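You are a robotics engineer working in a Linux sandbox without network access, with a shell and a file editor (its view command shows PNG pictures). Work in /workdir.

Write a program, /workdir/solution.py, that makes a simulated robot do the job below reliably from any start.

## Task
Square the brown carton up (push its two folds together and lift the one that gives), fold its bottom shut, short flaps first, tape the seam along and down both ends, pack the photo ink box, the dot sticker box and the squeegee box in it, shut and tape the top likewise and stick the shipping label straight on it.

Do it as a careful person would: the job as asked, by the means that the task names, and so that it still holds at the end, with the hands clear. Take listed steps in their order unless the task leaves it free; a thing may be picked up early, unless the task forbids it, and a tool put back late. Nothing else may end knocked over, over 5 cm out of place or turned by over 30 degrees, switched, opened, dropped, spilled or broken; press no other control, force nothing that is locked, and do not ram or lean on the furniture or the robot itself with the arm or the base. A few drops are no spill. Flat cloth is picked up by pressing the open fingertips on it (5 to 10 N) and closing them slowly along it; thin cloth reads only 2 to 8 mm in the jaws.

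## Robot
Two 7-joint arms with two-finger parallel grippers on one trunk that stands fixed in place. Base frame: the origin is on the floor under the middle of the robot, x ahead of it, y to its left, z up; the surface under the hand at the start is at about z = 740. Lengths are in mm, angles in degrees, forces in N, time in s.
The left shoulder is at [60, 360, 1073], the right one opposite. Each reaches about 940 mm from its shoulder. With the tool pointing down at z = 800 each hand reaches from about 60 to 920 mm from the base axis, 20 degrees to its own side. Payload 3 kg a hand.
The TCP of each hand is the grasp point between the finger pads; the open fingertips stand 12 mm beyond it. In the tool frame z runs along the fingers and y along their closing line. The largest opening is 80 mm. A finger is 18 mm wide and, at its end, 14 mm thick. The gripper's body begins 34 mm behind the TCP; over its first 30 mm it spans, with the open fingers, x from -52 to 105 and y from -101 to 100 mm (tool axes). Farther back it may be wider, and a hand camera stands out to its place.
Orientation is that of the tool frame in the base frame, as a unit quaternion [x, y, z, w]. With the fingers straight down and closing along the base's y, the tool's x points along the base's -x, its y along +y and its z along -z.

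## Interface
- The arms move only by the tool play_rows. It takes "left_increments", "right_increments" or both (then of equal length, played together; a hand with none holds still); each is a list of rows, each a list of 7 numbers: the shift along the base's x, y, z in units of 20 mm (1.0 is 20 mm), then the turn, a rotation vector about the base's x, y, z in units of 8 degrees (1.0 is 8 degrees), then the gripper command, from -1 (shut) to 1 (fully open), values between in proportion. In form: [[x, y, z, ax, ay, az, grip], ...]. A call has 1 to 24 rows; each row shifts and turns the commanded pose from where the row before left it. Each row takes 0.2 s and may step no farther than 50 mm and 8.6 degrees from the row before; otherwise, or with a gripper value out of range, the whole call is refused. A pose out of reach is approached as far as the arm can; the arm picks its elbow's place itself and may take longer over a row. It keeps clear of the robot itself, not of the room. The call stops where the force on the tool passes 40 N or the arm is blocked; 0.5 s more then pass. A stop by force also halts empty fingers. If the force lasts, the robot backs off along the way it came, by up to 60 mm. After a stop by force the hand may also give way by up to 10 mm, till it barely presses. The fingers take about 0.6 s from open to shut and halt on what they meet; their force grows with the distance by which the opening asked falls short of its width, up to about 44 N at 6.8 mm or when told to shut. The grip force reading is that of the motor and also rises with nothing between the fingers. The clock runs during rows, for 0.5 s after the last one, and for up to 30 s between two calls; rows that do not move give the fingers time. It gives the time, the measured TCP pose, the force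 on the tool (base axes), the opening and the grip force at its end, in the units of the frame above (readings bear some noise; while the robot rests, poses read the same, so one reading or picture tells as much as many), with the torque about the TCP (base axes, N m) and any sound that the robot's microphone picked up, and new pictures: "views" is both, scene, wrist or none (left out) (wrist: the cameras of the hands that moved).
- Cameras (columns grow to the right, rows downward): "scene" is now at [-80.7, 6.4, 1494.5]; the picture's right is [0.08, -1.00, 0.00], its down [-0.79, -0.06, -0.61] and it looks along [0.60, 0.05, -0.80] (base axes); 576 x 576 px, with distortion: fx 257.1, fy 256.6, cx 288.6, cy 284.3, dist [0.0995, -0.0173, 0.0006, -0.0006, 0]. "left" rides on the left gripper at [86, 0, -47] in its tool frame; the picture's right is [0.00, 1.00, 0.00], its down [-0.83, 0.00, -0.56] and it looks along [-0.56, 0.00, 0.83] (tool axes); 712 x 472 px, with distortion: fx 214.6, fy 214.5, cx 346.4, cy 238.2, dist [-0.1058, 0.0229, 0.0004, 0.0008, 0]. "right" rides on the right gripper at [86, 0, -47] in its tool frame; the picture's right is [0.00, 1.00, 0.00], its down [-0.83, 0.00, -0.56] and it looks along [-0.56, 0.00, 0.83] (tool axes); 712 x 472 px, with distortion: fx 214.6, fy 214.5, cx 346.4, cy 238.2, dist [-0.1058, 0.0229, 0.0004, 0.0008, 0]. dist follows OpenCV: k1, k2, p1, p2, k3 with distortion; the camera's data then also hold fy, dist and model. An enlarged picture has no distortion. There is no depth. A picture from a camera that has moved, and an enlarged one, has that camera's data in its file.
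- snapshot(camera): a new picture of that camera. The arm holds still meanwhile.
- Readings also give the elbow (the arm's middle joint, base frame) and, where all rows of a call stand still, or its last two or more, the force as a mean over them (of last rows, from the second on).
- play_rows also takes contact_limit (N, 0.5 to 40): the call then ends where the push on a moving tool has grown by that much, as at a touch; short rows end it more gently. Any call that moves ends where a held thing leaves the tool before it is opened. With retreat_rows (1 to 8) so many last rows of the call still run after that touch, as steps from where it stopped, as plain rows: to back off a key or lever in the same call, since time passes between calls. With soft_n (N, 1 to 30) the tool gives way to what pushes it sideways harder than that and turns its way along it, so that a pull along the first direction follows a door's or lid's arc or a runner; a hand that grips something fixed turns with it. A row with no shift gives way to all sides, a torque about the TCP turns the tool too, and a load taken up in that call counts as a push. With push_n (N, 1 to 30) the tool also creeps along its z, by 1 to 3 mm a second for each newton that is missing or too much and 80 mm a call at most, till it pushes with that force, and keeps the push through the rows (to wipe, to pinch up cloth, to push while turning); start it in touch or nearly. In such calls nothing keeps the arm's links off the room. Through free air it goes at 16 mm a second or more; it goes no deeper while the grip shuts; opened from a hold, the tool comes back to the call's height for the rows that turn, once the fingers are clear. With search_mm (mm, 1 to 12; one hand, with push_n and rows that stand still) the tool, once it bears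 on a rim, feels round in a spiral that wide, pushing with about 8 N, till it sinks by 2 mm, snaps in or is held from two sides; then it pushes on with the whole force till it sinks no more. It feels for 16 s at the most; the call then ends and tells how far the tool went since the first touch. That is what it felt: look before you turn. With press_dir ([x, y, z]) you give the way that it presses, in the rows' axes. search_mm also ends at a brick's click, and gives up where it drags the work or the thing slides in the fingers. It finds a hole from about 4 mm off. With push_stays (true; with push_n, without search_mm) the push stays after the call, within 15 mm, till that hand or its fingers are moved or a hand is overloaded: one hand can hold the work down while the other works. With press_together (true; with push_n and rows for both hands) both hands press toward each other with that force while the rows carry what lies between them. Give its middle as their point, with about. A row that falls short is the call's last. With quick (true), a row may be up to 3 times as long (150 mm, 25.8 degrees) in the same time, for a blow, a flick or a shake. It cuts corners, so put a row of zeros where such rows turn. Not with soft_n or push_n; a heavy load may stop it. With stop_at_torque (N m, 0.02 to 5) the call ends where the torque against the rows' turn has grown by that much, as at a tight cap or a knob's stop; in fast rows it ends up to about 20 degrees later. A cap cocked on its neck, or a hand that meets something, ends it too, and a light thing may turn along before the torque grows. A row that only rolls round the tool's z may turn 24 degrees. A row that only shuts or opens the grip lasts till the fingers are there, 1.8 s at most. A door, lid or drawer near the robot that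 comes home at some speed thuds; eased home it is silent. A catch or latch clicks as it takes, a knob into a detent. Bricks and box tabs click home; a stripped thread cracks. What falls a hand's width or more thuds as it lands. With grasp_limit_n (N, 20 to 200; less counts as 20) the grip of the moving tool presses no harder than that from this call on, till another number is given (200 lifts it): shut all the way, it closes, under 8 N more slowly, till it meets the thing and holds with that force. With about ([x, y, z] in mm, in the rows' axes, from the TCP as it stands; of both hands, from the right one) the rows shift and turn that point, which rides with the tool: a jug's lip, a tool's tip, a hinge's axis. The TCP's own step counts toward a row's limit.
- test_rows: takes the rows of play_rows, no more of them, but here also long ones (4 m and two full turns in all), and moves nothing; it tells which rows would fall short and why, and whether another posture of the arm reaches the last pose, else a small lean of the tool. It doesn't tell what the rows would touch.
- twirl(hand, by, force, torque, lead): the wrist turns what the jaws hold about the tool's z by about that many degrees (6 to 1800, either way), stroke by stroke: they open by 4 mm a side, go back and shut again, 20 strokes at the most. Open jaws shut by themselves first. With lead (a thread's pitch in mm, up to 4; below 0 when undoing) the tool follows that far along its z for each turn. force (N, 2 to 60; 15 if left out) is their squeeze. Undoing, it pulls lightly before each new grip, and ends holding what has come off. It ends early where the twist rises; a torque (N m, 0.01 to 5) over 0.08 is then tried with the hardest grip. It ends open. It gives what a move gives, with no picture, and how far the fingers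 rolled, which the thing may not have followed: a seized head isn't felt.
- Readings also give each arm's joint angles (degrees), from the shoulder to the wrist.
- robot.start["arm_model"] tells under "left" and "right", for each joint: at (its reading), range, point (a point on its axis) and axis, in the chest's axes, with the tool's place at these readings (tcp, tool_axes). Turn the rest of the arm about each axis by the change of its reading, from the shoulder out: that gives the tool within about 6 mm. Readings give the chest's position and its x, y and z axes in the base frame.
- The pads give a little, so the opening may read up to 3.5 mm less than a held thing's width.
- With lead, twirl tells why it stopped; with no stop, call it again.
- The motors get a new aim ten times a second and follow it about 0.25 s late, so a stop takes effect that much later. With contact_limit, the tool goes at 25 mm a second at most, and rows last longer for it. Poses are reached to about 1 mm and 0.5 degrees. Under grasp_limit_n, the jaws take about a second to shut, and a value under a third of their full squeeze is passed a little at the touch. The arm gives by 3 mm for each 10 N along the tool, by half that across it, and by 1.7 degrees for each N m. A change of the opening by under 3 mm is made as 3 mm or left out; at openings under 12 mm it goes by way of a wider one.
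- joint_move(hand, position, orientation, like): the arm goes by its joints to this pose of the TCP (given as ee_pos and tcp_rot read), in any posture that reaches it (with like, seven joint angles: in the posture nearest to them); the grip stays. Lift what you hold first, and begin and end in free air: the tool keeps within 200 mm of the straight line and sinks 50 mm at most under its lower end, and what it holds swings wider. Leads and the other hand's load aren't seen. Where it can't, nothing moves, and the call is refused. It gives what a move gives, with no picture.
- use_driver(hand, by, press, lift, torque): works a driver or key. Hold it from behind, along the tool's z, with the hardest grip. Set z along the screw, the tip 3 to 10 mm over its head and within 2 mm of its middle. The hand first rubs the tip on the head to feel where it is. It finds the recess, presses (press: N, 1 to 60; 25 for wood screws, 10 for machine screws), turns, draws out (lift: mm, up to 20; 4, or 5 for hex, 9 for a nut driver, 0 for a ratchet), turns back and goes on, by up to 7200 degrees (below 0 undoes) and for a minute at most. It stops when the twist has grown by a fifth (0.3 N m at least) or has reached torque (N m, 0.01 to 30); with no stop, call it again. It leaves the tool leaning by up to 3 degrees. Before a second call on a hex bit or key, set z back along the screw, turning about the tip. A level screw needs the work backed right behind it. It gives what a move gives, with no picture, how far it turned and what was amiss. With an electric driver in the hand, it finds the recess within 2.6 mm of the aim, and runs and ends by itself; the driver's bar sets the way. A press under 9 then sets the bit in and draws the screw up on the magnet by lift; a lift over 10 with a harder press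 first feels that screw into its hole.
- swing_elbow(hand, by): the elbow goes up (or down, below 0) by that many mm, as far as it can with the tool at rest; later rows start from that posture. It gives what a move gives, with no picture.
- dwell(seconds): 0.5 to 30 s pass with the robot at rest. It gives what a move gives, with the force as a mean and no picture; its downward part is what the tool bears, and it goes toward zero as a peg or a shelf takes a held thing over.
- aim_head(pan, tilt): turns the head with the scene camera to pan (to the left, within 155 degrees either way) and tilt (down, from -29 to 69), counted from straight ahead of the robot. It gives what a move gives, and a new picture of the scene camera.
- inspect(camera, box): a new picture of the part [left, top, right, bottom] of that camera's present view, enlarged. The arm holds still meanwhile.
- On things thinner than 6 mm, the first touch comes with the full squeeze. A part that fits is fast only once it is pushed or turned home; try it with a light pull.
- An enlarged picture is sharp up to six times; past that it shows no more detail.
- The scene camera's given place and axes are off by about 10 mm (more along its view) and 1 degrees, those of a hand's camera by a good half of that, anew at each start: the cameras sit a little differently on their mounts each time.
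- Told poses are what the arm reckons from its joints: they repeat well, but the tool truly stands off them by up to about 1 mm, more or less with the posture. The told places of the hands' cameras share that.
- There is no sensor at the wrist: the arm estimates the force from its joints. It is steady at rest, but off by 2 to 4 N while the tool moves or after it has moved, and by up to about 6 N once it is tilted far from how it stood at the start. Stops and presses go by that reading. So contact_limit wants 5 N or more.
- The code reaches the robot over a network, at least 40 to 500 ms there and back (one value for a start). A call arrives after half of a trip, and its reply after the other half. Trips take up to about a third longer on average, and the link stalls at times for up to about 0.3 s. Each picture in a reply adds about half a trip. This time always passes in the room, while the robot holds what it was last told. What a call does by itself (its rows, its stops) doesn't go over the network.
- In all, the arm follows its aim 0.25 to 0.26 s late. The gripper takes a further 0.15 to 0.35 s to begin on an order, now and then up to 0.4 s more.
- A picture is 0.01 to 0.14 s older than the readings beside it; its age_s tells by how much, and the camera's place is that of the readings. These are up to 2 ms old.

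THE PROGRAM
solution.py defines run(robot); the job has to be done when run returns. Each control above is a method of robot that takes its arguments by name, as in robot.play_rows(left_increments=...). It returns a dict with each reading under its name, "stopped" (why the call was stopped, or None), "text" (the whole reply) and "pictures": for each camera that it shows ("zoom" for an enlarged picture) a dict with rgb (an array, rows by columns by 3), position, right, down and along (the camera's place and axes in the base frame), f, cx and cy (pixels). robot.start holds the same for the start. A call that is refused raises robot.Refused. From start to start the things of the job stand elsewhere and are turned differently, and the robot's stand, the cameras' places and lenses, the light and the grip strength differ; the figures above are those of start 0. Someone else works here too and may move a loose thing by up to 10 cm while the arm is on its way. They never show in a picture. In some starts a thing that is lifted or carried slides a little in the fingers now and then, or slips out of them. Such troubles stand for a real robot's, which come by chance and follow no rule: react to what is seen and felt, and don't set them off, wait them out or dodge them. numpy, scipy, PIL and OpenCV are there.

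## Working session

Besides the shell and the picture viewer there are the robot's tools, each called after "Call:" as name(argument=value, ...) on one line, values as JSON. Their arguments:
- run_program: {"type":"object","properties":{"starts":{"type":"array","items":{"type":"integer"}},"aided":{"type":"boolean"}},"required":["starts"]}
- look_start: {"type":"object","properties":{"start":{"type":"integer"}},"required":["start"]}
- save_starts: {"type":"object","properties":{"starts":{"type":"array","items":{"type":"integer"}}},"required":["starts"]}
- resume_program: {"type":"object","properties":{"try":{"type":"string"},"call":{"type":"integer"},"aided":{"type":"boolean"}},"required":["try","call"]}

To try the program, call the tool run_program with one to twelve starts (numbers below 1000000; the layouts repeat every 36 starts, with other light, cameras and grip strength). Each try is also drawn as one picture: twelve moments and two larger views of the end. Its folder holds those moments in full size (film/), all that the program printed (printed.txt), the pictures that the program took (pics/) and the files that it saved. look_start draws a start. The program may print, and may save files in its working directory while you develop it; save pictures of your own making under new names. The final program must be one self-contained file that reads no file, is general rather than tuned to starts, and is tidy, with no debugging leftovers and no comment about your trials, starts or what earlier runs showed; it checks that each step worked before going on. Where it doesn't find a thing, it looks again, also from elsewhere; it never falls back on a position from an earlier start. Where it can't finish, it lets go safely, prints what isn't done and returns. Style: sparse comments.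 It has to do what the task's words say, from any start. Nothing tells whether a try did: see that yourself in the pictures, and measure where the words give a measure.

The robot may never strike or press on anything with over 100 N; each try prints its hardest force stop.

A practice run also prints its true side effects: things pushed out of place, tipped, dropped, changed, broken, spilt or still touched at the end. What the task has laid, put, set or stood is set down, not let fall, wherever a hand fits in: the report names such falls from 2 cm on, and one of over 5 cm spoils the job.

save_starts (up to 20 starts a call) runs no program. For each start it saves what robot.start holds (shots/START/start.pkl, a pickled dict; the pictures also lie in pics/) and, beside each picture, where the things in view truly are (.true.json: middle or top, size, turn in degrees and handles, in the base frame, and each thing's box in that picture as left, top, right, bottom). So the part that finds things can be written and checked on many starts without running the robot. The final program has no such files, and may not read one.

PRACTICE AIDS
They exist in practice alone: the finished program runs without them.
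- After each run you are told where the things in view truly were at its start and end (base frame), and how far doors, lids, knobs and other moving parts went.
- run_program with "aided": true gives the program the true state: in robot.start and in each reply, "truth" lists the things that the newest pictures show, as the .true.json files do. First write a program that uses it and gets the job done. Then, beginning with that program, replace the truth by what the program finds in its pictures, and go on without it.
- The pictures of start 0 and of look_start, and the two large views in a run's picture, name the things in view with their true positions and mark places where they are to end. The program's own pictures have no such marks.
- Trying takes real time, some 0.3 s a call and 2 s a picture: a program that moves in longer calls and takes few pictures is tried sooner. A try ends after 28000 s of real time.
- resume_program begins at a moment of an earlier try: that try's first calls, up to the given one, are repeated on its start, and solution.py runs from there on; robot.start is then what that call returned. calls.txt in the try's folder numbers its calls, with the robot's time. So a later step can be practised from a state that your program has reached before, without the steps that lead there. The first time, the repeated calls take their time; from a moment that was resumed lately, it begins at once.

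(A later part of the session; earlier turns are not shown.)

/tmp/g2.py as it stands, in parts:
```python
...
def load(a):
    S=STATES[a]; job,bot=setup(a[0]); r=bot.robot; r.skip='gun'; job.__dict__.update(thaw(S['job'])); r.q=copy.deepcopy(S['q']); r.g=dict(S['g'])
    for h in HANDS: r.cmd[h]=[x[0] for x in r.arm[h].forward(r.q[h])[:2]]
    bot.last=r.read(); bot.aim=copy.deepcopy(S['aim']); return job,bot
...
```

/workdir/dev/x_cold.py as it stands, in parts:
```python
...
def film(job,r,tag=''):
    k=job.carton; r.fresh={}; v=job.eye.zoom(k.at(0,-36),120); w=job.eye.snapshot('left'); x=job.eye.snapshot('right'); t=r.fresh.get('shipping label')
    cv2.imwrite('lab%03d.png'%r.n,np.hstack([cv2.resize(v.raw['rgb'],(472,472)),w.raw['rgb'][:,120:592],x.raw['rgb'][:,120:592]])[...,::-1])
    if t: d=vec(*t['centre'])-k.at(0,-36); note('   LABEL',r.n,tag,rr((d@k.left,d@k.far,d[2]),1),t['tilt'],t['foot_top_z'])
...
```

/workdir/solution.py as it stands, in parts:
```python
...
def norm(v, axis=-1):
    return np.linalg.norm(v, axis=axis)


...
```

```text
truly, at the end (base frame, mm): brown carton middle [663.0, -10.0, 792.0], turned -51.0 degrees; shipping label middle [580.0, -85.0, 845.0], turned -141.0 degrees; door lever middle [644.0, 731.0, 1021.0], turned to -0.0 degrees (shut 0.0, open 40.0); label feeder middle [604.0, 304.0, 777.0], turned -29.0 degrees
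truly, parts that move: brown carton back bottom flap turns from 90 (shut) to 0 (open) degrees: 0 at the start, -1.8 to 90.3 on the way, 90 at the end; brown carton back wall turns from 90 (shut) to 0 (open) degrees: 178 at the start, 46.8 to 178 on the way, 92.6 at the end; brown carton back top flap turns from 90 (shut) to 0 (open) degrees: 0 at the start, -116.7 to 90.3 on the way, 90.2 at the end; brown carton front bottom flap turns from 90 (shut) to 0 (open) degrees: 0 at the start, -2.9 to 90.3 on the way, 90 at the end; brown carton left bottom flap turns from 90 (shut) to 0 (open) degrees: 0 at the start, -2.6 to 123.2 on the way, 89.7 at the end; brown carton left wall turns from 90 (shut) to 0 (open) degrees: 2 at the start, 2 to 133.2 on the way, 87.4 at the end; brown carton front top flap turns from 90 (shut) to 0 (open) degrees: 0 at the start, -122 to 90.3 on the way, 90.2 at the end; brown carton left top flap turns from 90 (shut) to 0 (open) degrees: 0 at the start, -120.6 to 125.7 on the way, 89.9 at the end
Trying to shut and tape the bottom: no posture fits the move
The carton is packed, taped and labelled.

start 539: the program ran to its end; ended at 762 s after 502 calls; force stops 0; side effects: none; picture: runs/099_start539/film.png
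truly, at the start (base frame, mm): brown carton middle [577.0, -63.0, 742.0], turned -22.0 degrees; photo ink box middle [331.0, 43.0, 761.0], turned -90.0 degrees; brown carton inside top [560.0, -104.0, 818.0], turned -22.0 degrees; dot sticker box middle [476.0, 154.0, 759.0], turned 85.0 degrees; squeegee box middle [658.0, 134.0, 752.0], turned -54.0 degrees; shipping label middle [545.0, 268.0, 815.0], turned -45.0 degrees; brown carton back bottom flap middle [682.0, -202.0, 751.0], turned to 0.0 degrees (shut 90.0, open 0.0); brown carton front bottom flap middle [543.0, -145.0, 742.0], turned to 0.0 degrees (shut 90.0, open 0.0); label feeder middle [563.0, 287.0, 777.0], turned -45.0 degrees; brown carton left bottom flap middle [517.0, -130.0, 748.0], turned to 0.0 degrees (shut 90.0, open 0.0); brown carton back wall middle [715.0, -120.0, 751.0], turned to 178.0 degrees (shut 90.0, open 0.0); brown carton left wall middle [549.0, -51.0, 748.0], turned to 2.0 degrees (shut 90.0, open 0.0); brown carton back top flap middle [749.0, -38.0, 751.0], turned to 0.0 degrees (shut 90.0, open 0.0); brown carton left top flap middle [582.0, 27.0, 748.0], turned to 0.0 degrees (shut 90.0, open 0.0); brown carton front top flap middle [611.0, 19.0, 742.0], turned to 0.0 degrees (shut 90.0, open 0.0); red tape gun middle [874.0, -268.0, 769.0], turned 50.0 degrees
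truly, at the end (base frame, mm): brown carton middle [652.0, -57.0, 792.0], turned -59.0 degrees; shipping label middle [557.0, -120.0, 845.0], turned -149.0 degrees; door lever middle [609.0, 695.0, 1021.0], turned to -0.0 degrees (shut 0.0, open 40.0); label feeder middle [563.0, 287.0, 777.0], turned -45.0 degrees; brown carton right top flap middle [621.0, -159.0, 839.0], turned to 89.9 degrees (shut 90.0, open 0.0)
truly, parts that move: brown carton back bottom flap turns from 90 (shut) to 0 (open) degrees: 0 at the start, -1.9 to 90.3 on the way, 90 at the end; brown carton front bottom flap turns from 90 (shut) to 0 (open) degrees: 0 at the start, -3.7 to 90.3 on the way, 90 at the end; brown carton left bottom flap turns from 90 (shut) to 0 (open) degrees: 0 at the start, -4.1 to 126.1 on the way, 89.7 at the end; brown carton back wall turns from 90 (shut) to 0 (open) degrees: 178 at the start, 46.8 to 178 on the way, 92.6 at the end; brown carton left wall turns from 90 (shut) to 0 (open) degrees: 2 at the start, 2 to 133.2 on the way, 87.4 at the end; brown carton back top flap turns from 90 (shut) to 0 (open) degrees: 0 at the start, -118.6 to 90.3 on the way, 90.2 at the end; brown carton left top flap turns from 90 (shut) to 0 (open) degrees: 0 at the start, -122.6 to 128.2 on the way, 89.9 at the end; brown carton front top flap turns from 90 (shut) to 0 (open) degrees: 0 at the start, -120.8 to 90.3 on the way, 90.2 at the end
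The carton is packed, taped and labelled.

start 477: the program ran to its end; ended at 836 s after 584 calls; force stops 0; side effects: none; picture: runs/099_start477/film.png
truly, at the start (base frame, mm): brown carton middle [657.0, -140.0, 742.0], turned -48.0 degrees; photo ink box middle [499.0, -35.0, 761.0], turned -75.0 degrees; brown carton inside top [623.0, -169.0, 818.0], turned -48.0 degrees; dot sticker box middle [592.0, 29.0, 759.0], turned 93.0 degrees; squeegee box middle [781.0, 81.0, 752.0], turned 50.0 degrees; shipping label middle [646.0, 117.0, 815.0], turned -41.0 degrees; label feeder middle [663.0, 137.0, 777.0], turned -41.0 degrees; brown carton back bottom flap middle [690.0, -311.0, 751.0], turned to 0.0 degrees (shut 90.0, open 0.0); brown carton front bottom flap middle [590.0, -199.0, 742.0], turned to 0.0 degrees (shut 90.0, open 0.0); brown carton left bottom flap middle [573.0, -174.0, 748.0], turned to 0.0 degrees (shut 90.0, open 0.0); brown carton back wall middle [756.0, -252.0, 751.0], turned to 178.0 degrees (shut 90.0, open 0.0); brown carton left wall middle [637.0, -117.0, 748.0], turned to 2.0 degrees (shut 90.0, open 0.0); brown carton left top flap middle [700.0, -61.0, 748.0], turned to 0.0 degrees (shut 90.0, open 0.0); brown carton back top flap middle [823.0, -193.0, 751.0], turned to 0.0 degrees (shut 90.0, open 0.0); brown carton front top flap middle [723.0, -81.0, 742.0], turned to 0.0 degrees (shut 90.0, open 0.0)
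truly, at the end (base frame, mm): brown carton middle [718.0, -78.0, 792.0], turned -54.0 degrees; shipping label middle [631.0, -148.0, 845.0], turned -143.0 degrees; door lever middle [750.0, 625.0, 1021.0], turned to -0.0 degrees (shut 0.0, open 40.0)
truly, parts that move: brown carton back bottom flap turns from 90 (shut) to 0 (open) degrees: 0 at the start, -1.8 to 90.3 on the way, 90 at the end; brown carton front bottom flap turns from 90 (shut) to 0 (open) degrees: 0 at the start, -3.5 to 90.3 on the way, 90 at the end; brown carton left bottom flap turns from 90 (shut) to 0 (open) degrees: 0 at the start, -3.4 to 123.2 on the way, 89.7 at the end; brown carton back wall turns from 90 (shut) to 0 (open) degrees: 178 at the start, 46.2 to 178 on the way, 92.6 at the end; brown carton left wall turns from 90 (shut) to 0 (open) degrees: 2 at the start, 2 to 133.8 on the way, 87.4 at the end; brown carton left top flap turns from 90 (shut) to 0 (open) degrees: 0 at the start, -121.4 to 127 on the way, 89.9 at the end; brown carton back top flap turns from 90 (shut) to 0 (open) degrees: 0 at the start, -118.2 to 90.3 on the way, 90.2 at the end; brown carton front top flap turns from 90 (shut) to 0 (open) degrees: 0 at the start, -120.7 to 90.3 on the way, 90.2 at the end
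The carton is packed, taped and labelled.

start 479: the program ran to its end; ended at 837 s after 526 calls; force stops 0; side effects: none; picture: runs/099_start479/film.png
truly, at the start (base frame, mm): brown carton middle [556.0, -262.0, 742.0], turned -35.0 degrees; photo ink box middle [376.0, -172.0, 761.0], turned 101.0 degrees; brown carton inside top [531.0, -298.0, 818.0], turned -35.0 degrees; dot sticker box middle [457.0, -87.0, 759.0], turned 86.0 degrees; squeegee box middle [833.0, -196.0, 752.0], turned 113.0 degrees; shipping label middle [545.0, 13.0, 815.0], turned -54.0 degrees; label feeder middle [566.0, 28.0, 777.0], turned -54.0 degrees; brown carton left bottom flap middle [483.0, -314.0, 748.0], turned to 0.0 degrees (shut 90.0, open 0.0); brown carton front bottom flap middle [505.0, -334.0, 742.0], turned to 0.0 degrees (shut 90.0, open 0.0); brown carton back bottom flap middle [627.0, -421.0, 751.0], turned to 0.0 degrees (shut 90.0, open 0.0); brown carton left wall middle [532.0, -245.0, 748.0], turned to 2.0 degrees (shut 90.0, open 0.0); brown carton back wall middle [679.0, -349.0, 751.0], turned to 178.0 degrees (shut 90.0, open 0.0); brown carton left top flap middle [581.0, -175.0, 748.0], turned to 0.0 degrees (shut 90.0, open 0.0); brown carton front top flap middle [608.0, -189.0, 742.0], turned to 0.0 degrees (shut 90.0, open 0.0); brown carton back top flap middle [730.0, -276.0, 751.0], turned to 0.0 degrees (shut 90.0, open 0.0)
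truly, at the end (base frame, mm): brown carton middle [620.0, -209.0, 792.0], turned -69.0 degrees; shipping label middle [518.0, -255.0, 845.0], turned -159.0 degrees; door lever middle [644.0, 519.0, 1021.0], turned to -0.0 degrees (shut 0.0, open 40.0); brown carton right top flap middle [573.0, -304.0, 839.0], turned to 89.9 degrees (shut 90.0, open 0.0); brown carton right wall middle [588.0, -339.0, 792.0], turned to 87.4 degrees (shut 90.0, open 0.0); brown carton back top flap middle [515.0, -257.0, 843.0], turned to 90.2 degrees (shut 90.0, open 0.0); brown carton back wall middle [479.0, -270.0, 792.0], turned to 92.6 degrees (shut 90.0, open 0.0); door middle [440.0, 723.0, 999.0], turned to 0.0 degrees (shut 0.0, open 100.0); brown carton front top flap middle [584.0, -223.0, 843.0], turned to 90.2 degrees (shut 90.0, open 0.0); brown carton left top flap middle [526.0, -175.0, 839.0], turned to 89.9 degrees (shut 90.0, open 0.0)
truly, parts that move: brown carton left bottom flap turns from 90 (shut) to 0 (open) degrees: 0 at the start, -3.4 to 124 on the way, 89.7 at the end; brown carton front bottom flap turns from 90 (shut) to 0 (open) degrees: 0 at the start, -3.2 to 90.3 on the way, 90 at the end; brown carton back bottom flap turns from 90 (shut) to 0 (open) degrees: 0 at the start, -1.9 to 90.3 on the way, 90 at the end; brown carton left wall turns from 90 (shut) to 0 (open) degrees: 2 at the start, 2 to 133.5 on the way, 87.4 at the end; brown carton back wall turns from 90 (shut) to 0 (open) degrees: 178 at the start, 46.5 to 178 on the way, 92.6 at the end; brown carton left top flap turns from 90 (shut) to 0 (open) degrees: 0 at the start, -121.7 to 128.1 on the way, 89.9 at the end; brown carton front top flap turns from 90 (shut) to 0 (open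) degrees: 0 at the start, -120.1 to 90.3 on the way, 90.2 at the end; brown carton back top flap turns from 90 (shut) to 0 (open) degrees: 0 at the start, -116.5 to 90.3 on the way, 90.2 at the end
The carton is packed, taped and labelled.

start 481: the program ran to its end; ended at 838 s after 548 calls; force stops 0; side effects: none; picture: runs/099_start481/film.png
truly, at the start (base frame, mm): brown carton middle [574.0, -197.0, 742.0], turned -32.0 degrees; photo ink box middle [353.0, -72.0, 761.0], turned -25.0 degrees; brown carton inside top [550.0, -235.0, 818.0], turned -32.0 degrees; dot sticker box middle [478.0, 19.0, 759.0], turned 85.0 degrees; squeegee box middle [673.0, -3.0, 752.0], turned -132.0 degrees; shipping label middle [556.0, 93.0, 815.0], turned -32.0 degrees; label feeder middle [570.0, 115.0, 777.0], turned -32.0 degrees; brown carton left bottom flap middle [503.0, -253.0, 748.0], turned to 0.0 degrees (shut 90.0, open 0.0); brown carton front bottom flap middle [527.0, -272.0, 742.0], turned to 0.0 degrees (shut 90.0, open 0.0); brown carton left wall middle [548.0, -181.0, 748.0], turned to 2.0 degrees (shut 90.0, open 0.0); brown carton left top flap middle [593.0, -109.0, 748.0], turned to 0.0 degrees (shut 90.0, open 0.0); brown carton front top flap middle [621.0, -121.0, 742.0], turned to 0.0 degrees (shut 90.0, open 0.0); brown carton back bottom flap middle [654.0, -351.0, 751.0], turned to 0.0 degrees (shut 90.0, open 0.0); brown carton back wall middle [701.0, -276.0, 751.0], turned to 178.0 degrees (shut 90.0, open 0.0); brown carton back top flap middle [748.0, -200.0, 751.0], turned to 0.0 degrees (shut 90.0, open 0.0); light switch rocker middle [872.0, 236.0, 1193.0], turned to 7.0 degrees (shut -7.0, open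 7.0)
truly, at the end (base frame, mm): brown carton middle [637.0, -179.0, 792.0], turned -65.0 degrees; shipping label middle [539.0, -231.0, 845.0], turned -155.0 degrees; door lever middle [609.0, 554.0, 1021.0], turned to -0.0 degrees (shut 0.0, open 40.0); brown carton right top flap middle [596.0, -277.0, 839.0], turned to 89.9 degrees (shut 90.0, open 0.0); brown carton back top flap middle [535.0, -233.0, 843.0], turned to 90.2 degrees (shut 90.0, open 0.0); brown carton right wall middle [614.0, -311.0, 792.0], turned to 87.4 degrees (shut 90.0, open 0.0); brown carton back wall middle [501.0, -249.0, 792.0], turned to 92.6 degrees (shut 90.0, open 0.0); door middle [404.0, 758.0, 999.0], turned to 0.0 degrees (shut 0.0, open 100.0); brown carton front top flap middle [603.0, -195.0, 843.0], turned to 90.2 degrees (shut 90.0, open 0.0); brown carton left top flap middle [541.0, -151.0, 839.0], turned to 89.9 degrees (shut 90.0, open 0.0)
truly, parts that move: brown carton left bottom flap turns from 90 (shut) to 0 (open) degrees: 0 at the start, -3.8 to 126.3 on the way, 89.7 at the end; brown carton front bottom flap turns from 90 (shut) to 0 (open) degrees: 0 at the start, -2.8 to 90.3 on the way, 90 at the end; brown carton left wall turns from 90 (shut) to 0 (open) degrees: 2 at the start, 2 to 133.4 on the way, 87.4 at the end; brown carton left top flap turns from 90 (shut) to 0 (open) degrees: 0 at the start, -121.7 to 127.9 on the way, 89.9 at the end; brown carton front top flap turns from 90 (shut) to 0 (open) degrees: 0 at the start, -121.9 to 90.3 on the way, 90.2 at the end; brown carton back bottom flap turns from 90 (shut) to 0 (open) degrees: 0 at the start, -1.8 to 90.3 on the way, 90 at the end; brown carton back wall turns from 90 (shut)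 to 0 (open) degrees: 178 at the start, 46.6 to 178 on the way, 92.6 at the end; brown carton back top flap turns from 90 (shut) to 0 (open) degrees: 0 at the start, -116.5 to 90.3 on the way, 90.2 at the end
The carton is packed, taped and labelled.

start 485: the program ran to its end; ended at 759 s after 513 calls; force stops 0; side effects: none; picture: runs/099_start485/film.png
truly, at the start (base frame, mm): brown carton middle [565.0, -118.0, 742.0], turned -66.0 degrees; photo ink box middle [369.0, -17.0, 761.0], turned 94.0 degrees; brown carton inside top [524.0, -136.0, 818.0], turned -66.0 degrees; dot sticker box middle [497.0, 52.0, 759.0], turned 131.0 degrees; squeegee box middle [764.0, -43.0, 752.0], turned 0.0 degrees; shipping label middle [544.0, 138.0, 815.0], turned -45.0 degrees; brown carton back bottom flap middle [544.0, -291.0, 751.0], turned to 0.0 degrees (shut 90.0, open 0.0); brown carton back wall middle [626.0, -255.0, 751.0], turned to 178.0 degrees (shut 90.0, open 0.0); label feeder middle [562.0, 156.0, 777.0], turned -45.0 degrees; brown carton front bottom flap middle [484.0, -154.0, 742.0], turned to 0.0 degrees (shut 90.0, open 0.0); brown carton back top flap middle [707.0, -219.0, 751.0], turned to 0.0 degrees (shut 90.0, open 0.0); brown carton left bottom flap middle [475.0, -125.0, 748.0], turned to 0.0 degrees (shut 90.0, open 0.0); brown carton left wall middle [553.0, -91.0, 748.0], turned to 2.0 degrees (shut 90.0, open 0.0); brown carton front top flap middle [646.0, -82.0, 742.0], turned to 0.0 degrees (shut 90.0, open 0.0); brown carton left top flap middle [630.0, -56.0, 748.0], turned to 0.0 degrees (shut 90.0, open 0.0); carton leaflet middle [884.0, 136.0, 873.0], turned -45.0 degrees
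truly, at the end (base frame, mm): brown carton middle [635.0, -109.0, 792.0], turned -63.0 degrees; shipping label middle [538.0, -165.0, 845.0], turned -153.0 degrees; door lever middle [609.0, 625.0, 1021.0], turned to -0.0 degrees (shut 0.0, open 40.0); brown carton right top flap middle [598.0, -209.0, 839.0], turned to 89.9 degrees (shut 90.0, open 0.0); brown carton right wall middle [617.0, -242.0, 792.0], turned to 87.4 degrees (shut 90.0, open 0.0); brown carton back top flap middle [535.0, -168.0, 843.0], turned to 90.2 degrees (shut 90.0, open 0.0); brown carton back wall middle [501.0, -185.0, 792.0], turned to 92.6 degrees (shut 90.0, open 0.0)
truly, parts that move: brown carton back bottom flap turns from 90 (shut) to 0 (open) degrees: 0 at the start, -1.8 to 90.3 on the way, 90 at the end; brown carton back wall turns from 90 (shut) to 0 (open) degrees: 178 at the start, 46.8 to 178 on the way, 92.6 at the end; brown carton front bottom flap turns from 90 (shut) to 0 (open) degrees: 0 at the start, -2.6 to 90.3 on the way, 90 at the end; brown carton back top flap turns from 90 (shut) to 0 (open) degrees: 0 at the start, -117.2 to 90.3 on the way, 90.2 at the end; brown carton left bottom flap turns from 90 (shut) to 0 (open) degrees: 0 at the start, -3.5 to 123.2 on the way, 89.7 at the end; brown carton left wall turns from 90 (shut) to 0 (open) degrees: 2 at the start, 2 to 133.2 on the way, 87.4 at the end; brown carton front top flap turns from 90 (shut) to 0 (open) degrees: 0 at the start, -123.2 to 90.3 on the way, 90.2 at the end; brown carton left top flap turns from 90 (shut) to 0 (open) degrees: 0 at the start, -122.2 to 122.9 on the way, 89.9 at the end
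The carton is packed, taped and labelled.

start 488: the program ran to its end; ended at 844 s after 587 calls; force stops 0; side effects: none; picture: runs/099_start488/film.png
truly, at the start (base frame, mm): brown carton middle [622.0, -246.0, 742.0], turned -43.0 degrees; photo ink box middle [447.0, -147.0, 761.0], turned 131.0 degrees; brown carton inside top [592.0, -278.0, 818.0], turned -43.0 degrees; dot sticker box middle [570.0, -47.0, 759.0], turned 140.0 degrees; squeegee box middle [825.0, -72.0, 752.0], turned -166.0 degrees; shipping label middle [620.0, 45.0, 815.0], turned -39.0 degrees; label feeder middle [637.0, 65.0, 777.0], turned -39.0 degrees; brown carton left bottom flap middle [542.0, -287.0, 748.0], turned to 0.0 degrees (shut 90.0, open 0.0); brown carton front bottom flap middle [561.0, -310.0, 742.0], turned to 0.0 degrees (shut 90.0, open 0.0); brown carton left wall middle [600.0, -225.0, 748.0], turned to 2.0 degrees (shut 90.0, open 0.0); brown carton left top flap middle [659.0, -163.0, 748.0], turned to 0.0 degrees (shut 90.0, open 0.0); brown carton back bottom flap middle [670.0, -413.0, 751.0], turned to 0.0 degrees (shut 90.0, open 0.0); brown carton front top flap middle [683.0, -181.0, 742.0], turned to 0.0 degrees (shut 90.0, open 0.0); brown carton back wall middle [731.0, -349.0, 751.0], turned to 178.0 degrees (shut 90.0, open 0.0)
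truly, at the end (base frame, mm): brown carton middle [706.0, -203.0, 792.0], turned -63.0 degrees; shipping label middle [607.0, -262.0, 845.0], turned -153.0 degrees; door lever middle [715.0, 519.0, 1021.0], turned to -0.0 degrees (shut 0.0, open 40.0); brown carton back top flap middle [606.0, -260.0, 843.0], turned to 90.1 degrees (shut 90.0, open 0.0); brown carton right top flap middle [668.0, -302.0, 839.0], turned to 89.9 degrees (shut 90.0, open 0.0); brown carton back wall middle [571.0, -277.0, 792.0], turned to 92.6 degrees (shut 90.0, open 0.0); door middle [511.0, 723.0, 999.0], turned to 0.0 degrees (shut 0.0, open 100.0); brown carton right wall middle [686.0, -336.0, 792.0], turned to 87.4 degrees (shut 90.0, open 0.0); brown carton front top flap middle [672.0, -220.0, 843.0], turned to 90.2 degrees (shut 90.0, open 0.0); brown carton left top flap middle [609.0, -178.0, 839.0], turned to 89.9 degrees (shut 90.0, open 0.0)
truly, parts that move: brown carton left bottom flap turns from 90 (shut) to 0 (open) degrees: 0 at the start, -3.3 to 123.6 on the way, 89.7 at the end; brown carton front bottom flap turns from 90 (shut) to 0 (open) degrees: 0 at the start, -3 to 90.3 on the way, 90 at the end; brown carton left wall turns from 90 (shut) to 0 (open) degrees: 2 at the start, 2 to 133.2 on the way, 87.4 at the end; brown carton left top flap turns from 90 (shut) to 0 (open) degrees: 0 at the start, -119.2 to 125.7 on the way, 89.9 at the end; brown carton back bottom flap turns from 90 (shut) to 0 (open) degrees: 0 at the start, -1.8 to 90.3 on the way, 90 at the end; brown carton front top flap turns from 90 (shut) to 0 (open) degrees: 0 at the start, -120.7 to 90.3 on the way, 90.2 at the end; brown carton back wall turns from 90 (shut) to 0 (open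) degrees: 178 at the start, 46.8 to 178 on the way, 92.6 at the end; door lever turns from 0 (shut) to 40 (open) degrees: -0 at the start, -0 to -0 on the way, -0 at the end
The carton is packed, taped and labelled.

start 494: the program ran to its end; ended at 939 s after 568 calls; force stops 0; side effects: none; picture: runs/099_start494/film.png
truly, at the start (base frame, mm): brown carton middle [575.0, -238.0, 742.0], turned -39.0 degrees; photo ink box middle [389.0, -152.0, 761.0], turned -53.0 degrees; brown carton inside top [547.0, -273.0, 818.0], turned -39.0 degrees; dot sticker box middle [455.0, -40.0, 759.0], turned -112.0 degrees; squeegee box middle [726.0, -73.0, 752.0], turned -102.0 degrees; shipping label middle [613.0, 28.0, 815.0], turned -15.0 degrees; label feeder middle [619.0, 53.0, 777.0], turned -15.0 degrees; brown carton front bottom flap middle [520.0, -307.0, 742.0], turned to 0.0 degrees (shut 90.0, open 0.0); brown carton left bottom flap middle [499.0, -285.0, 748.0], turned to 0.0 degrees (shut 90.0, open 0.0); brown carton back bottom flap middle [636.0, -401.0, 751.0], turned to 0.0 degrees (shut 90.0, open 0.0); door lever middle [644.0, 519.0, 1021.0], turned to -0.0 degrees (shut 0.0, open 40.0); carton leaflet middle [950.0, -4.0, 873.0], turned -45.0 degrees; brown carton left wall middle [552.0, -219.0, 748.0], turned to 2.0 degrees (shut 90.0, open 0.0); brown carton back wall middle [692.0, -332.0, 751.0], turned to 178.0 degrees (shut 90.0, open 0.0); brown carton left top flap middle [605.0, -153.0, 748.0], turned to 0.0 degrees (shut 90.0, open 0.0); brown carton front top flap middle [631.0, -169.0, 742.0], turned to 0.0 degrees (shut 90.0, open 0.0)
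truly, at the end (base frame, mm): brown carton middle [702.0, -269.0, 792.0], turned -67.0 degrees; shipping label middle [599.0, -317.0, 845.0], turned -157.0 degrees; door lever middle [644.0, 519.0, 1021.0], turned to -0.0 degrees (shut 0.0, open 40.0); brown carton back top flap middle [599.0, -320.0, 843.0], turned to 90.2 degrees (shut 90.0, open 0.0); brown carton right top flap middle [658.0, -366.0, 839.0], turned to 89.9 degrees (shut 90.0, open 0.0); brown carton back wall middle [563.0, -335.0, 792.0], turned to 92.6 degrees (shut 90.0, open 0.0); brown carton right wall middle [675.0, -401.0, 792.0], turned to 87.4 degrees (shut 90.0, open 0.0); brown carton front top flap middle [667.0, -284.0, 843.0], turned to 90.2 degrees (shut 90.0, open 0.0); door middle [440.0, 723.0, 999.0], turned to 0.0 degrees (shut 0.0, open 100.0); brown carton left top flap middle [607.0, -238.0, 839.0], turned to 89.9 degrees (shut 90.0, open 0.0); brown carton left wall middle [591.0, -204.0, 792.0], turned to 87.4 degrees (shut 90.0, open 0.0)
truly, parts that move: brown carton front bottom flap turns from 90 (shut) to 0 (open) degrees: 0 at the start, -3.2 to 90.3 on the way, 90 at the end; brown carton left bottom flap turns from 90 (shut) to 0 (open) degrees: 0 at the start, -3.3 to 119.1 on the way, 89.7 at the end; brown carton back bottom flap turns from 90 (shut) to 0 (open) degrees: 0 at the start, -1.8 to 90.3 on the way, 90 at the end; door lever turns from 0 (shut) to 40 (open) degrees: -0 at the start, -0 to -0 on the way, -0 at the end; brown carton left wall turns from 90 (shut) to 0 (open) degrees: 2 at the start, 2 to 133.6 on the way, 87.4 at the end; brown carton back wall turns from 90 (shut) to 0 (open) degrees: 178 at the start, 46.4 to 178 on the way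, 92.6 at the end; brown carton left top flap turns from 90 (shut) to 0 (open) degrees: 0 at the start, -121.7 to 124.4 on the way, 89.9 at the end; brown carton front top flap turns from 90 (shut) to 0 (open) degrees: 0 at the start, -121.7 to 90.3 on the way, 90.2 at the end
The carton is packed, taped and labelled.

start 499: the program ran to its end; ended at 875 s after 557 calls; force stops 0; side effects: none; picture: runs/099_start499/film.png
truly, at the start (base frame, mm): brown carton middle [639.0, -196.0, 742.0], turned -53.0 degrees; photo ink box middle [411.0, -91.0, 761.0], turned -116.0 degrees; brown carton inside top [603.0, -223.0, 818.0], turned -53.0 degrees; dot sticker box middle [568.0, 0.0, 759.0], turned 3.0 degrees; squeegee box middle [860.0, -94.0, 752.0], turned 19.0 degrees; shipping label middle [621.0, 95.0, 815.0], turned -52.0 degrees; label feeder middle [642.0, 111.0, 777.0], turned -52.0 degrees; brown carton back bottom flap middle [659.0, -369.0, 751.0], turned to 0.0 degrees (shut 90.0, open 0.0); brown carton front bottom flap middle [568.0, -250.0, 742.0], turned to 0.0 degrees (shut 90.0, open 0.0); brown carton left bottom flap middle [553.0, -224.0, 748.0], turned to 0.0 degrees (shut 90.0, open 0.0); brown carton back wall middle [730.0, -315.0, 751.0], turned to 178.0 degrees (shut 90.0, open 0.0); brown carton left wall middle [621.0, -172.0, 748.0], turned to 2.0 degrees (shut 90.0, open 0.0); brown carton left top flap middle [688.0, -121.0, 748.0], turned to 0.0 degrees (shut 90.0, open 0.0); brown carton back top flap middle [800.0, -261.0, 751.0], turned to 0.0 degrees (shut 90.0, open 0.0); door lever middle [679.0, 554.0, 1021.0], turned to -0.0 degrees (shut 0.0, open 40.0); brown carton front top flap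 middle [709.0, -142.0, 742.0], turned to 0.0 degrees (shut 90.0, open 0.0)
truly, at the end (base frame, mm): brown carton middle [684.0, -153.0, 792.0], turned -62.0 degrees; shipping label middle [589.0, -210.0, 845.0], turned -152.0 degrees; door lever middle [679.0, 554.0, 1021.0], turned to -0.0 degrees (shut 0.0, open 40.0); brown carton right top flap middle [649.0, -254.0, 839.0], turned to 89.9 degrees (shut 90.0, open 0.0); brown carton back top flap middle [585.0, -213.0, 843.0], turned to 90.2 degrees (shut 90.0, open 0.0); brown carton back wall middle [551.0, -231.0, 792.0], turned to 92.6 degrees (shut 90.0, open 0.0); brown carton right wall middle [668.0, -287.0, 792.0], turned to 87.4 degrees (shut 90.0, open 0.0); door middle [475.0, 758.0, 999.0], turned to 0.0 degrees (shut 0.0, open 100.0); brown carton front top flap middle [651.0, -171.0, 843.0], turned to 90.2 degrees (shut 90.0, open 0.0)
truly, parts that move: brown carton back bottom flap turns from 90 (shut) to 0 (open) degrees: 0 at the start, -1.9 to 90.3 on the way, 90 at the end; brown carton front bottom flap turns from 90 (shut) to 0 (open) degrees: 0 at the start, -2.4 to 90.3 on the way, 90 at the end; brown carton left bottom flap turns from 90 (shut) to 0 (open) degrees: 0 at the start, -2.6 to 121.9 on the way, 89.7 at the end; brown carton back wall turns from 90 (shut) to 0 (open) degrees: 178 at the start, 46.5 to 178 on the way, 92.6 at the end; brown carton left wall turns from 90 (shut) to 0 (open) degrees: 2 at the start, 2 to 133.5 on the way, 87.4 at the end; brown carton left top flap turns from 90 (shut) to 0 (open) degrees: 0 at the start, -119.2 to 124.6 on the way, 89.9 at the end; brown carton back top flap turns from 90 (shut) to 0 (open) degrees: 0 at the start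, -115 to 90.3 on the way, 90.2 at the end; door lever turns from 0 (shut) to 40 (open) degrees: -0 at the start, -0 to -0 on the way, -0 at the end
Trying to square the carton up: stopped in row 3 (right hand): the held thing left the tool; the commanded pose is now the measured one
The carton is packed, taped and labelled.
```

```bash
cd /workdir; cp solution.py solution_099.py; rm -rf bak099; cp -r src bak099; cat dev/ends.py; python3 dev/ends.py 099 3
```

```text
import sys,glob,cv2,numpy as np
# ends.py run -> pics/m.png: the last zoom of each try
tiles=[]
for d in sorted(glob.glob('/workdir/runs/%s_start*'%sys.argv[1])):
    f=sorted(glob.glob(d+'/pics/*_zoom.png'))[-int(sys.argv[2]) if len(sys.argv)>2 else -2]
    im=cv2.resize(cv2.imread(f),(400,400),interpolation=cv2.INTER_AREA); cv2.putText(im,d[-3:]+' '+f[-12:-9],(4,16),0,0.55,(0,0,255),2); tiles.append(im)
while len(tiles)%4: tiles.append(tiles[0]*0)
cv2.imwrite('/workdir/pics/m.png',np.vstack([np.hstack(tiles[i:i+4]) for i in range(0,len(tiles),4)]))
```

View /workdir/pics/m.png

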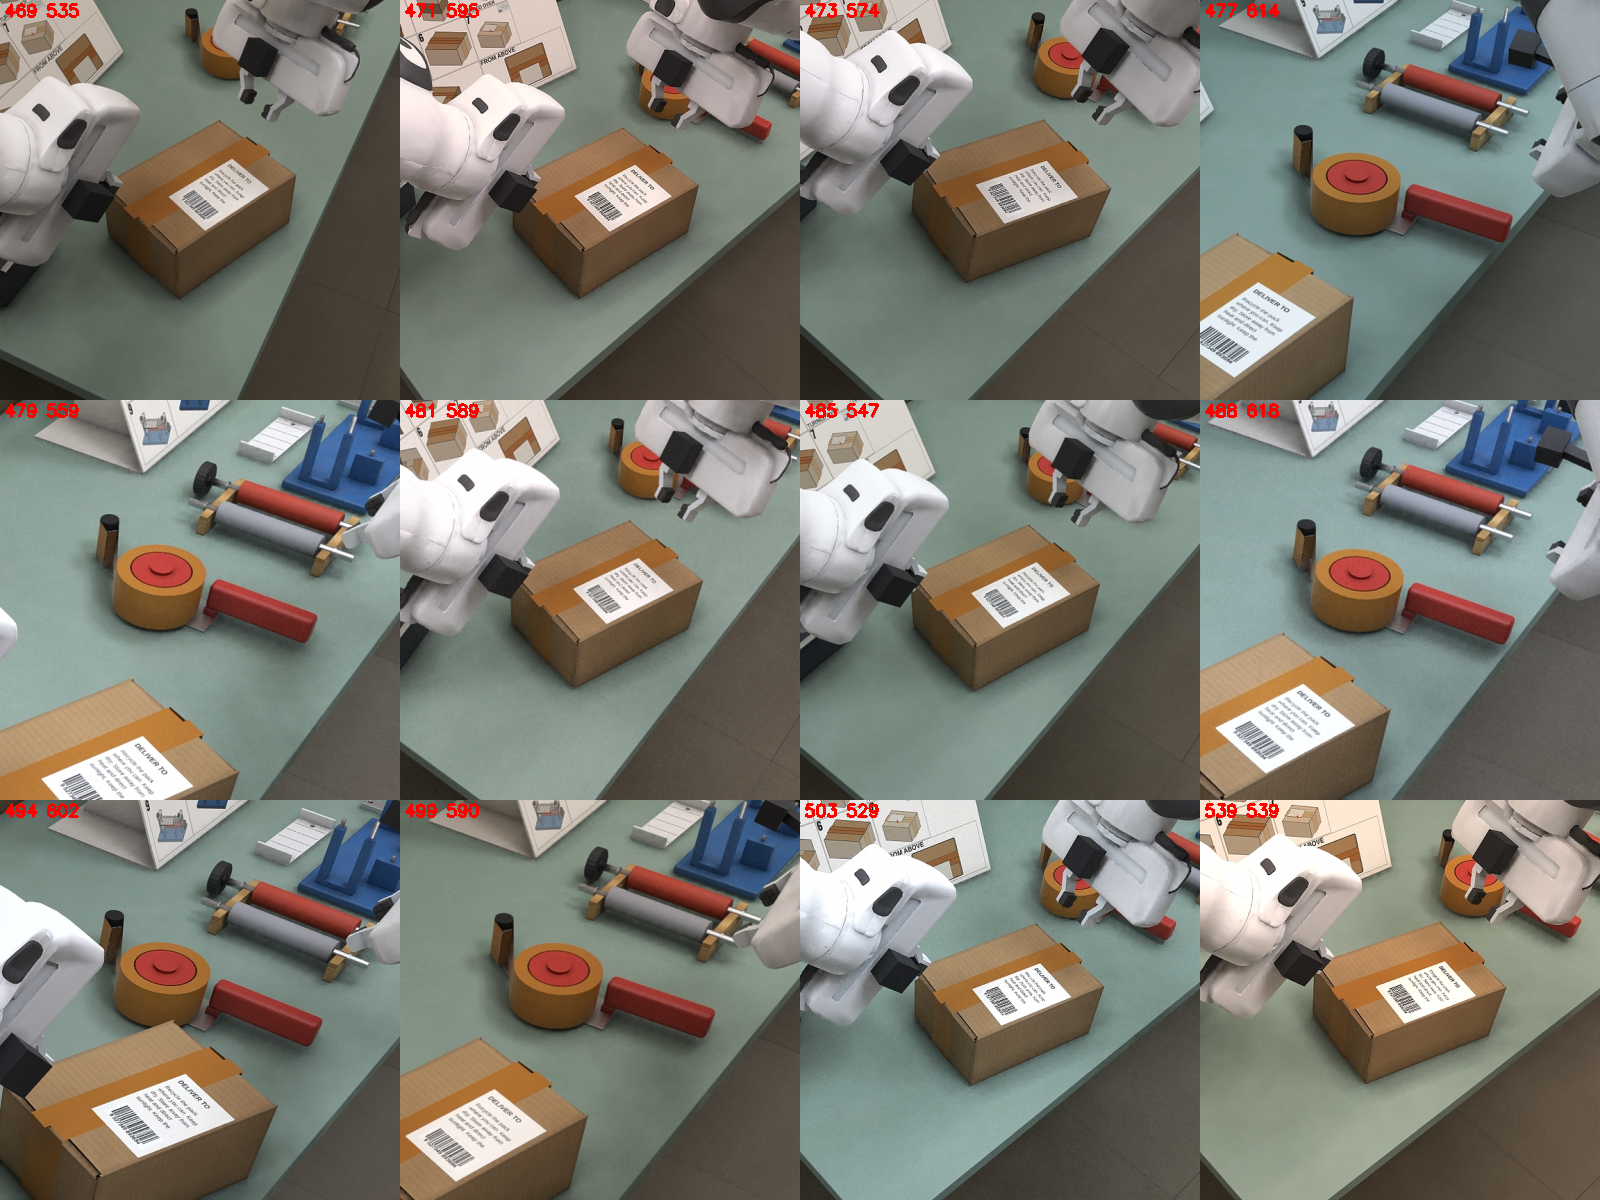

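```bash
cd /workdir; export OMP_NUM_THREADS=1; cat > /tmp/k.py <<'E'
import glob,cv2,numpy as np,json
A,B,C=[],[],[]
for d in sorted(glob.glob('/workdir/runs/099_start*')):
    fs=sorted(glob.glob(d+'/pics/*_left.png')+glob.glob(d+'/pics/*_right.png')+glob.glob(d+'/pics/*_zoom.png')); sc=[]
    for f in fs:
        im=cv2.imread(f); h=cv2.cvtColor(cv2.resize(im,None,fx=.5,fy=.5),cv2.COLOR_BGR2HSV); j=json.load(open(f[:-4]+'.json'))
        sc.append((((h[...,0]>125)&(h[...,0]<145)&(h[...,1]>90)&(h[...,2]>40)).sum(),j))
    zs=[i for i,f in enumerate(fs) if 'zoom' in f]
    seen=[i for i,(p,j) in enumerate(sc) if p>150]; last=seen[-1]
    cand=[i for i in seen if i>last-9]; best=max(cand,key=lambda i:sc[i][0]*(3 if 'zoom' not in fs[i] else 1))
    def tile(f,w=400,hh=300):
        im=cv2.resize(cv2.imread(f),(w,hh),interpolation=cv2.INTER_AREA); cv2.putText(im,d[-3:]+' '+f.split('/')[-1][:-4],(4,16),0,0.55,(0,0,255),2); return im
    A.append(tile(fs[best]))
    im=cv2.imread(d+'/film.png')[600:1000,120:520]; im=cv2.resize(im[90:300,90:370],(400,300)); cv2.putText(im,d[-3:],(4,16),0,0.55,(0,0,255),2); B.append(im)
g=lambda T:np.vstack([np.hstack(T[i:i+4]) for i in range(0,len(T),4)])
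cv2.imwrite('/workdir/pics/m.png',g(A)); cv2.imwrite('/workdir/pics/m2.png',g(B))
E
python3 /tmp/k.py
```

```text
(no output)
```

View /workdir/pics/m.png

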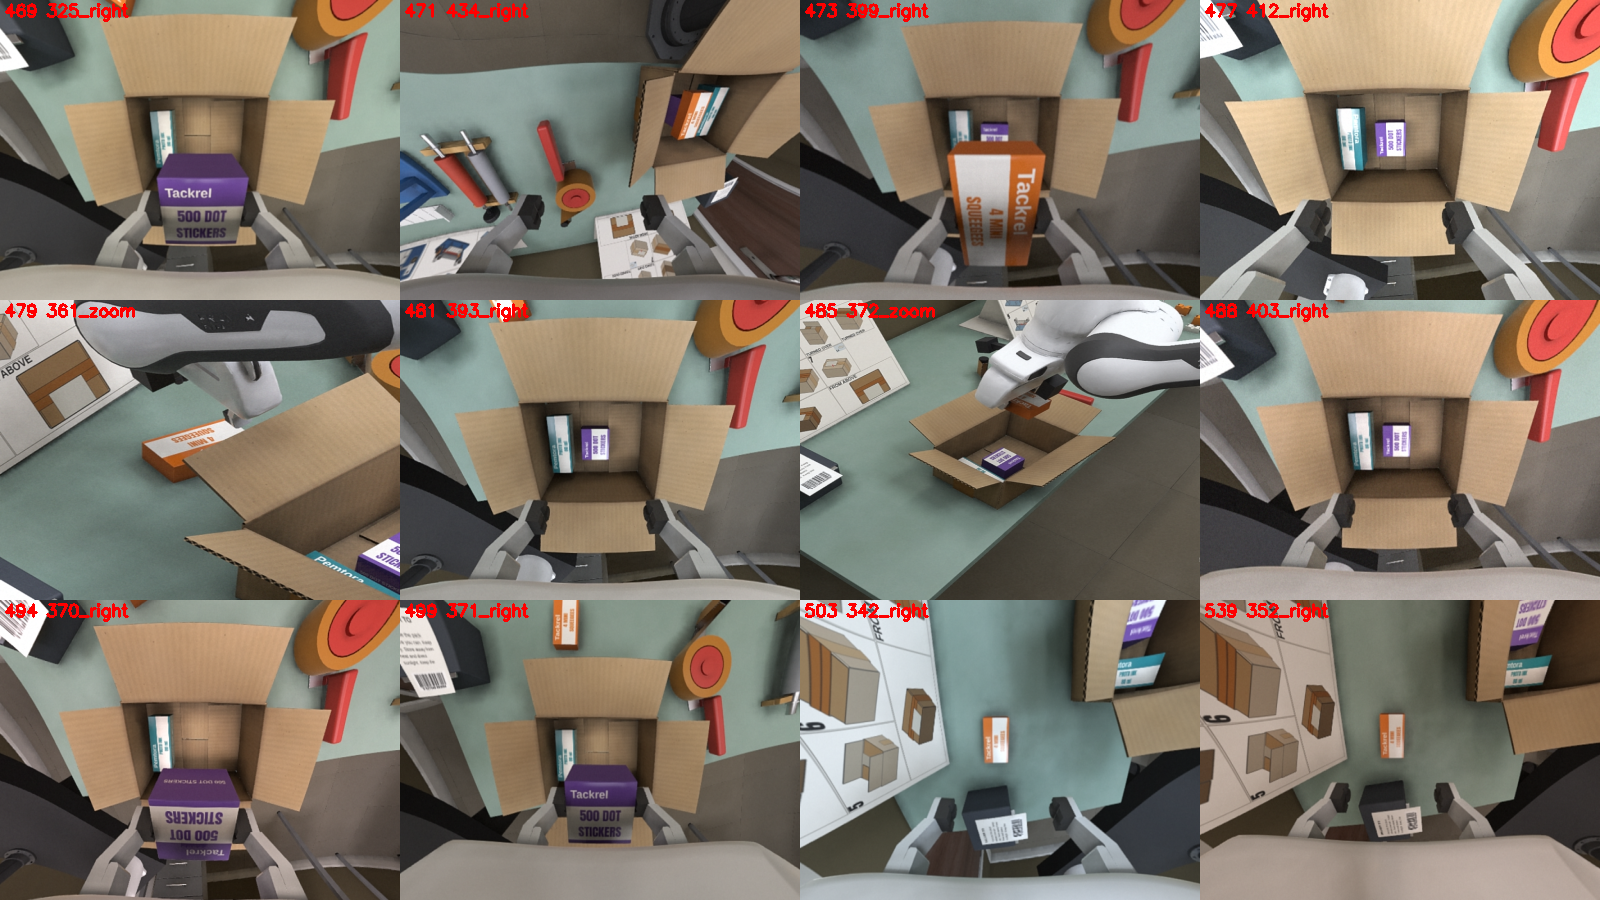

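View /workdir/pics/m2.png

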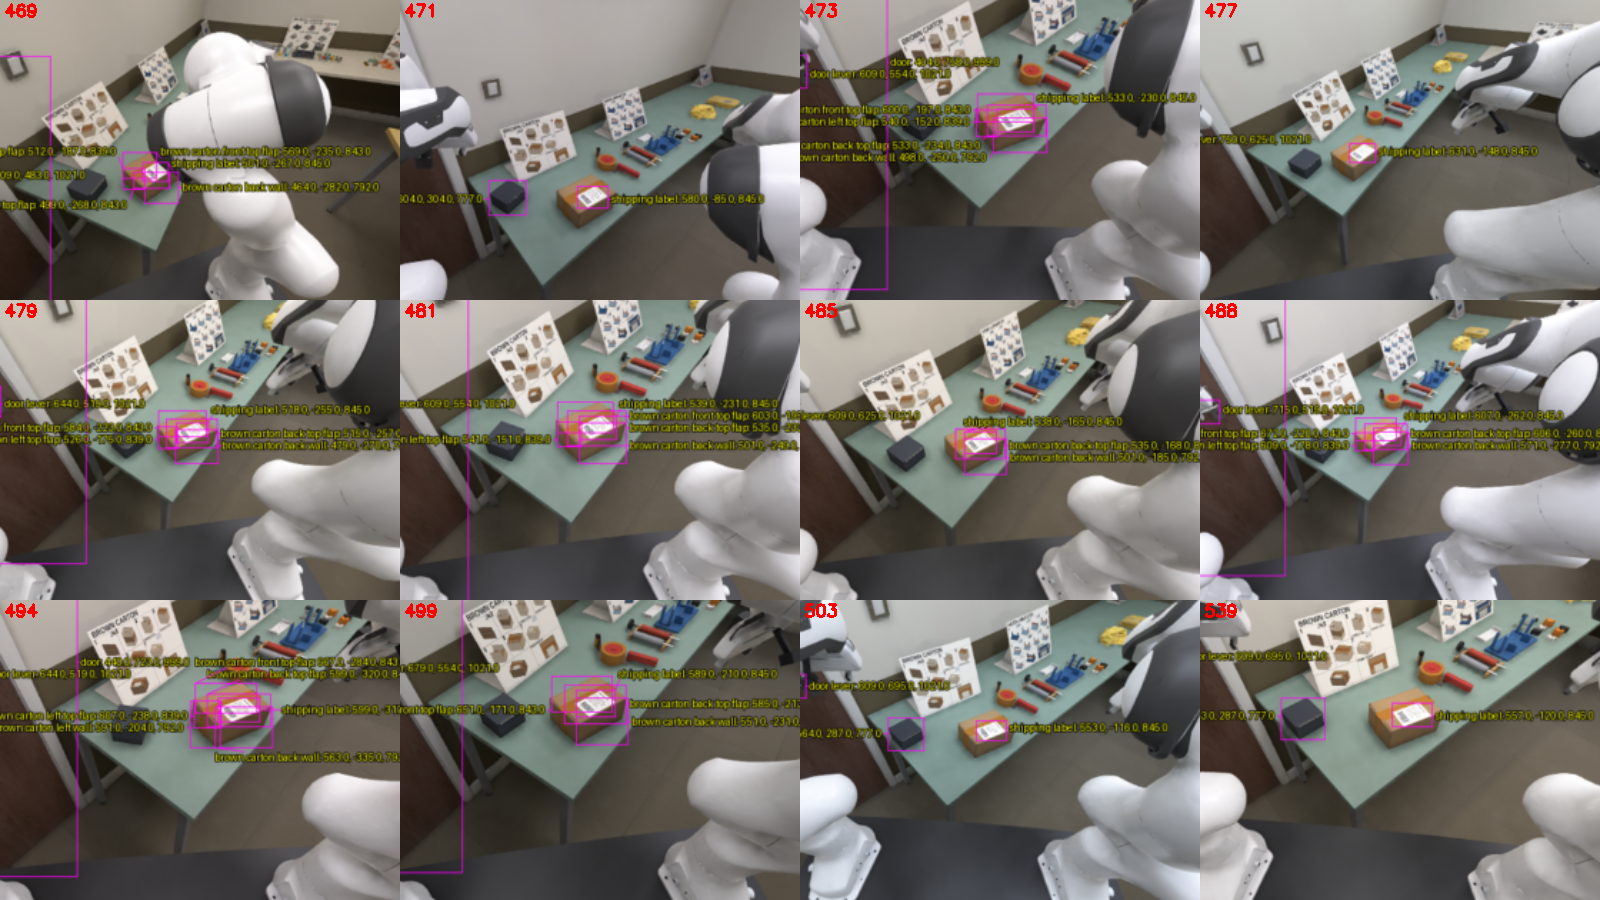

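```bash
cd /workdir; export OMP_NUM_THREADS=1; cat > /tmp/k.py <<'E'
import glob,cv2,numpy as np,json
A,B=[],[]
for d in sorted(glob.glob('/workdir/runs/099_start*')):
    def tile(f,w=400,hh=270):
        im=cv2.resize(cv2.imread(f),(w,hh),interpolation=cv2.INTER_AREA); cv2.putText(im,d[-3:]+' '+f.split('/')[-1][:-4],(4,16),0,0.55,(0,0,255),2); return im
    fs=sorted(glob.glob(d+'/pics/*_right.png')); J=[json.load(open(f[:-4]+'.json')) for f in fs]; P=[]
    for f in fs:
        h=cv2.cvtColor(cv2.imread(f)[80:330,230:480],cv2.COLOR_BGR2HSV); P.append(((h[...,0]>122)&(h[...,0]<148)&(h[...,1]>80)&(h[...,2]>30)).sum())
    down=[i for i,j in enumerate(J) if j['along'][2]<-0.93 and P[i]>60]; A.append(tile(fs[down[-1]]))
    ls=sorted(glob.glob(d+'/pics/*_left.png')); L={int(f.split('/')[-1][:3]):json.load(open(f[:-4]+'.json')) for f in ls}
    for f,j in zip(fs,J):
        n=int(f.split('/')[-1][:3]); l=L.get(n-1)
        if l and abs(l['along'][2]-j['along'][2])<0.02 and -0.72<j['along'][2]<-0.56 and np.dot(l['along'][:2],j['along'][:2])<-0.5 and np.linalg.norm(np.subtract(l['position'],j['position']))>500:
            t=[cv2.resize(cv2.imread(x)[70:400,230:470],(200,270),interpolation=cv2.INTER_AREA) for x in (d+'/pics/%03d_left.png'%(n-1),f)]; im=np.hstack(t); cv2.putText(im,d[-3:]+' %d'%n,(4,16),0,0.55,(0,0,255),2); B.append(im); break
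    else: B.append(np.zeros((270,400,3),np.uint8))
g=lambda T:np.vstack([np.hstack(T[i:i+4]) for i in range(0,len(T),4)])
cv2.imwrite('/workdir/pics/m.png',g(A)); cv2.imwrite('/workdir/pics/m2.png',g(B))
E
python3 /tmp/k.py; cmp solution.py runs/099_start499/solution.py && echo same; grep -nE "open\(|pickle|truth|sleep|start ?[0-9]" solution.py | head; grep -n "print(" solution.py
```

```text
same
2571:                print(f'Trying to {steps[0][0]}: {trouble}')
2583:    print('Not done: ' + '; '.join(undone) if undone else 'The carton is packed, taped and labelled.')
```

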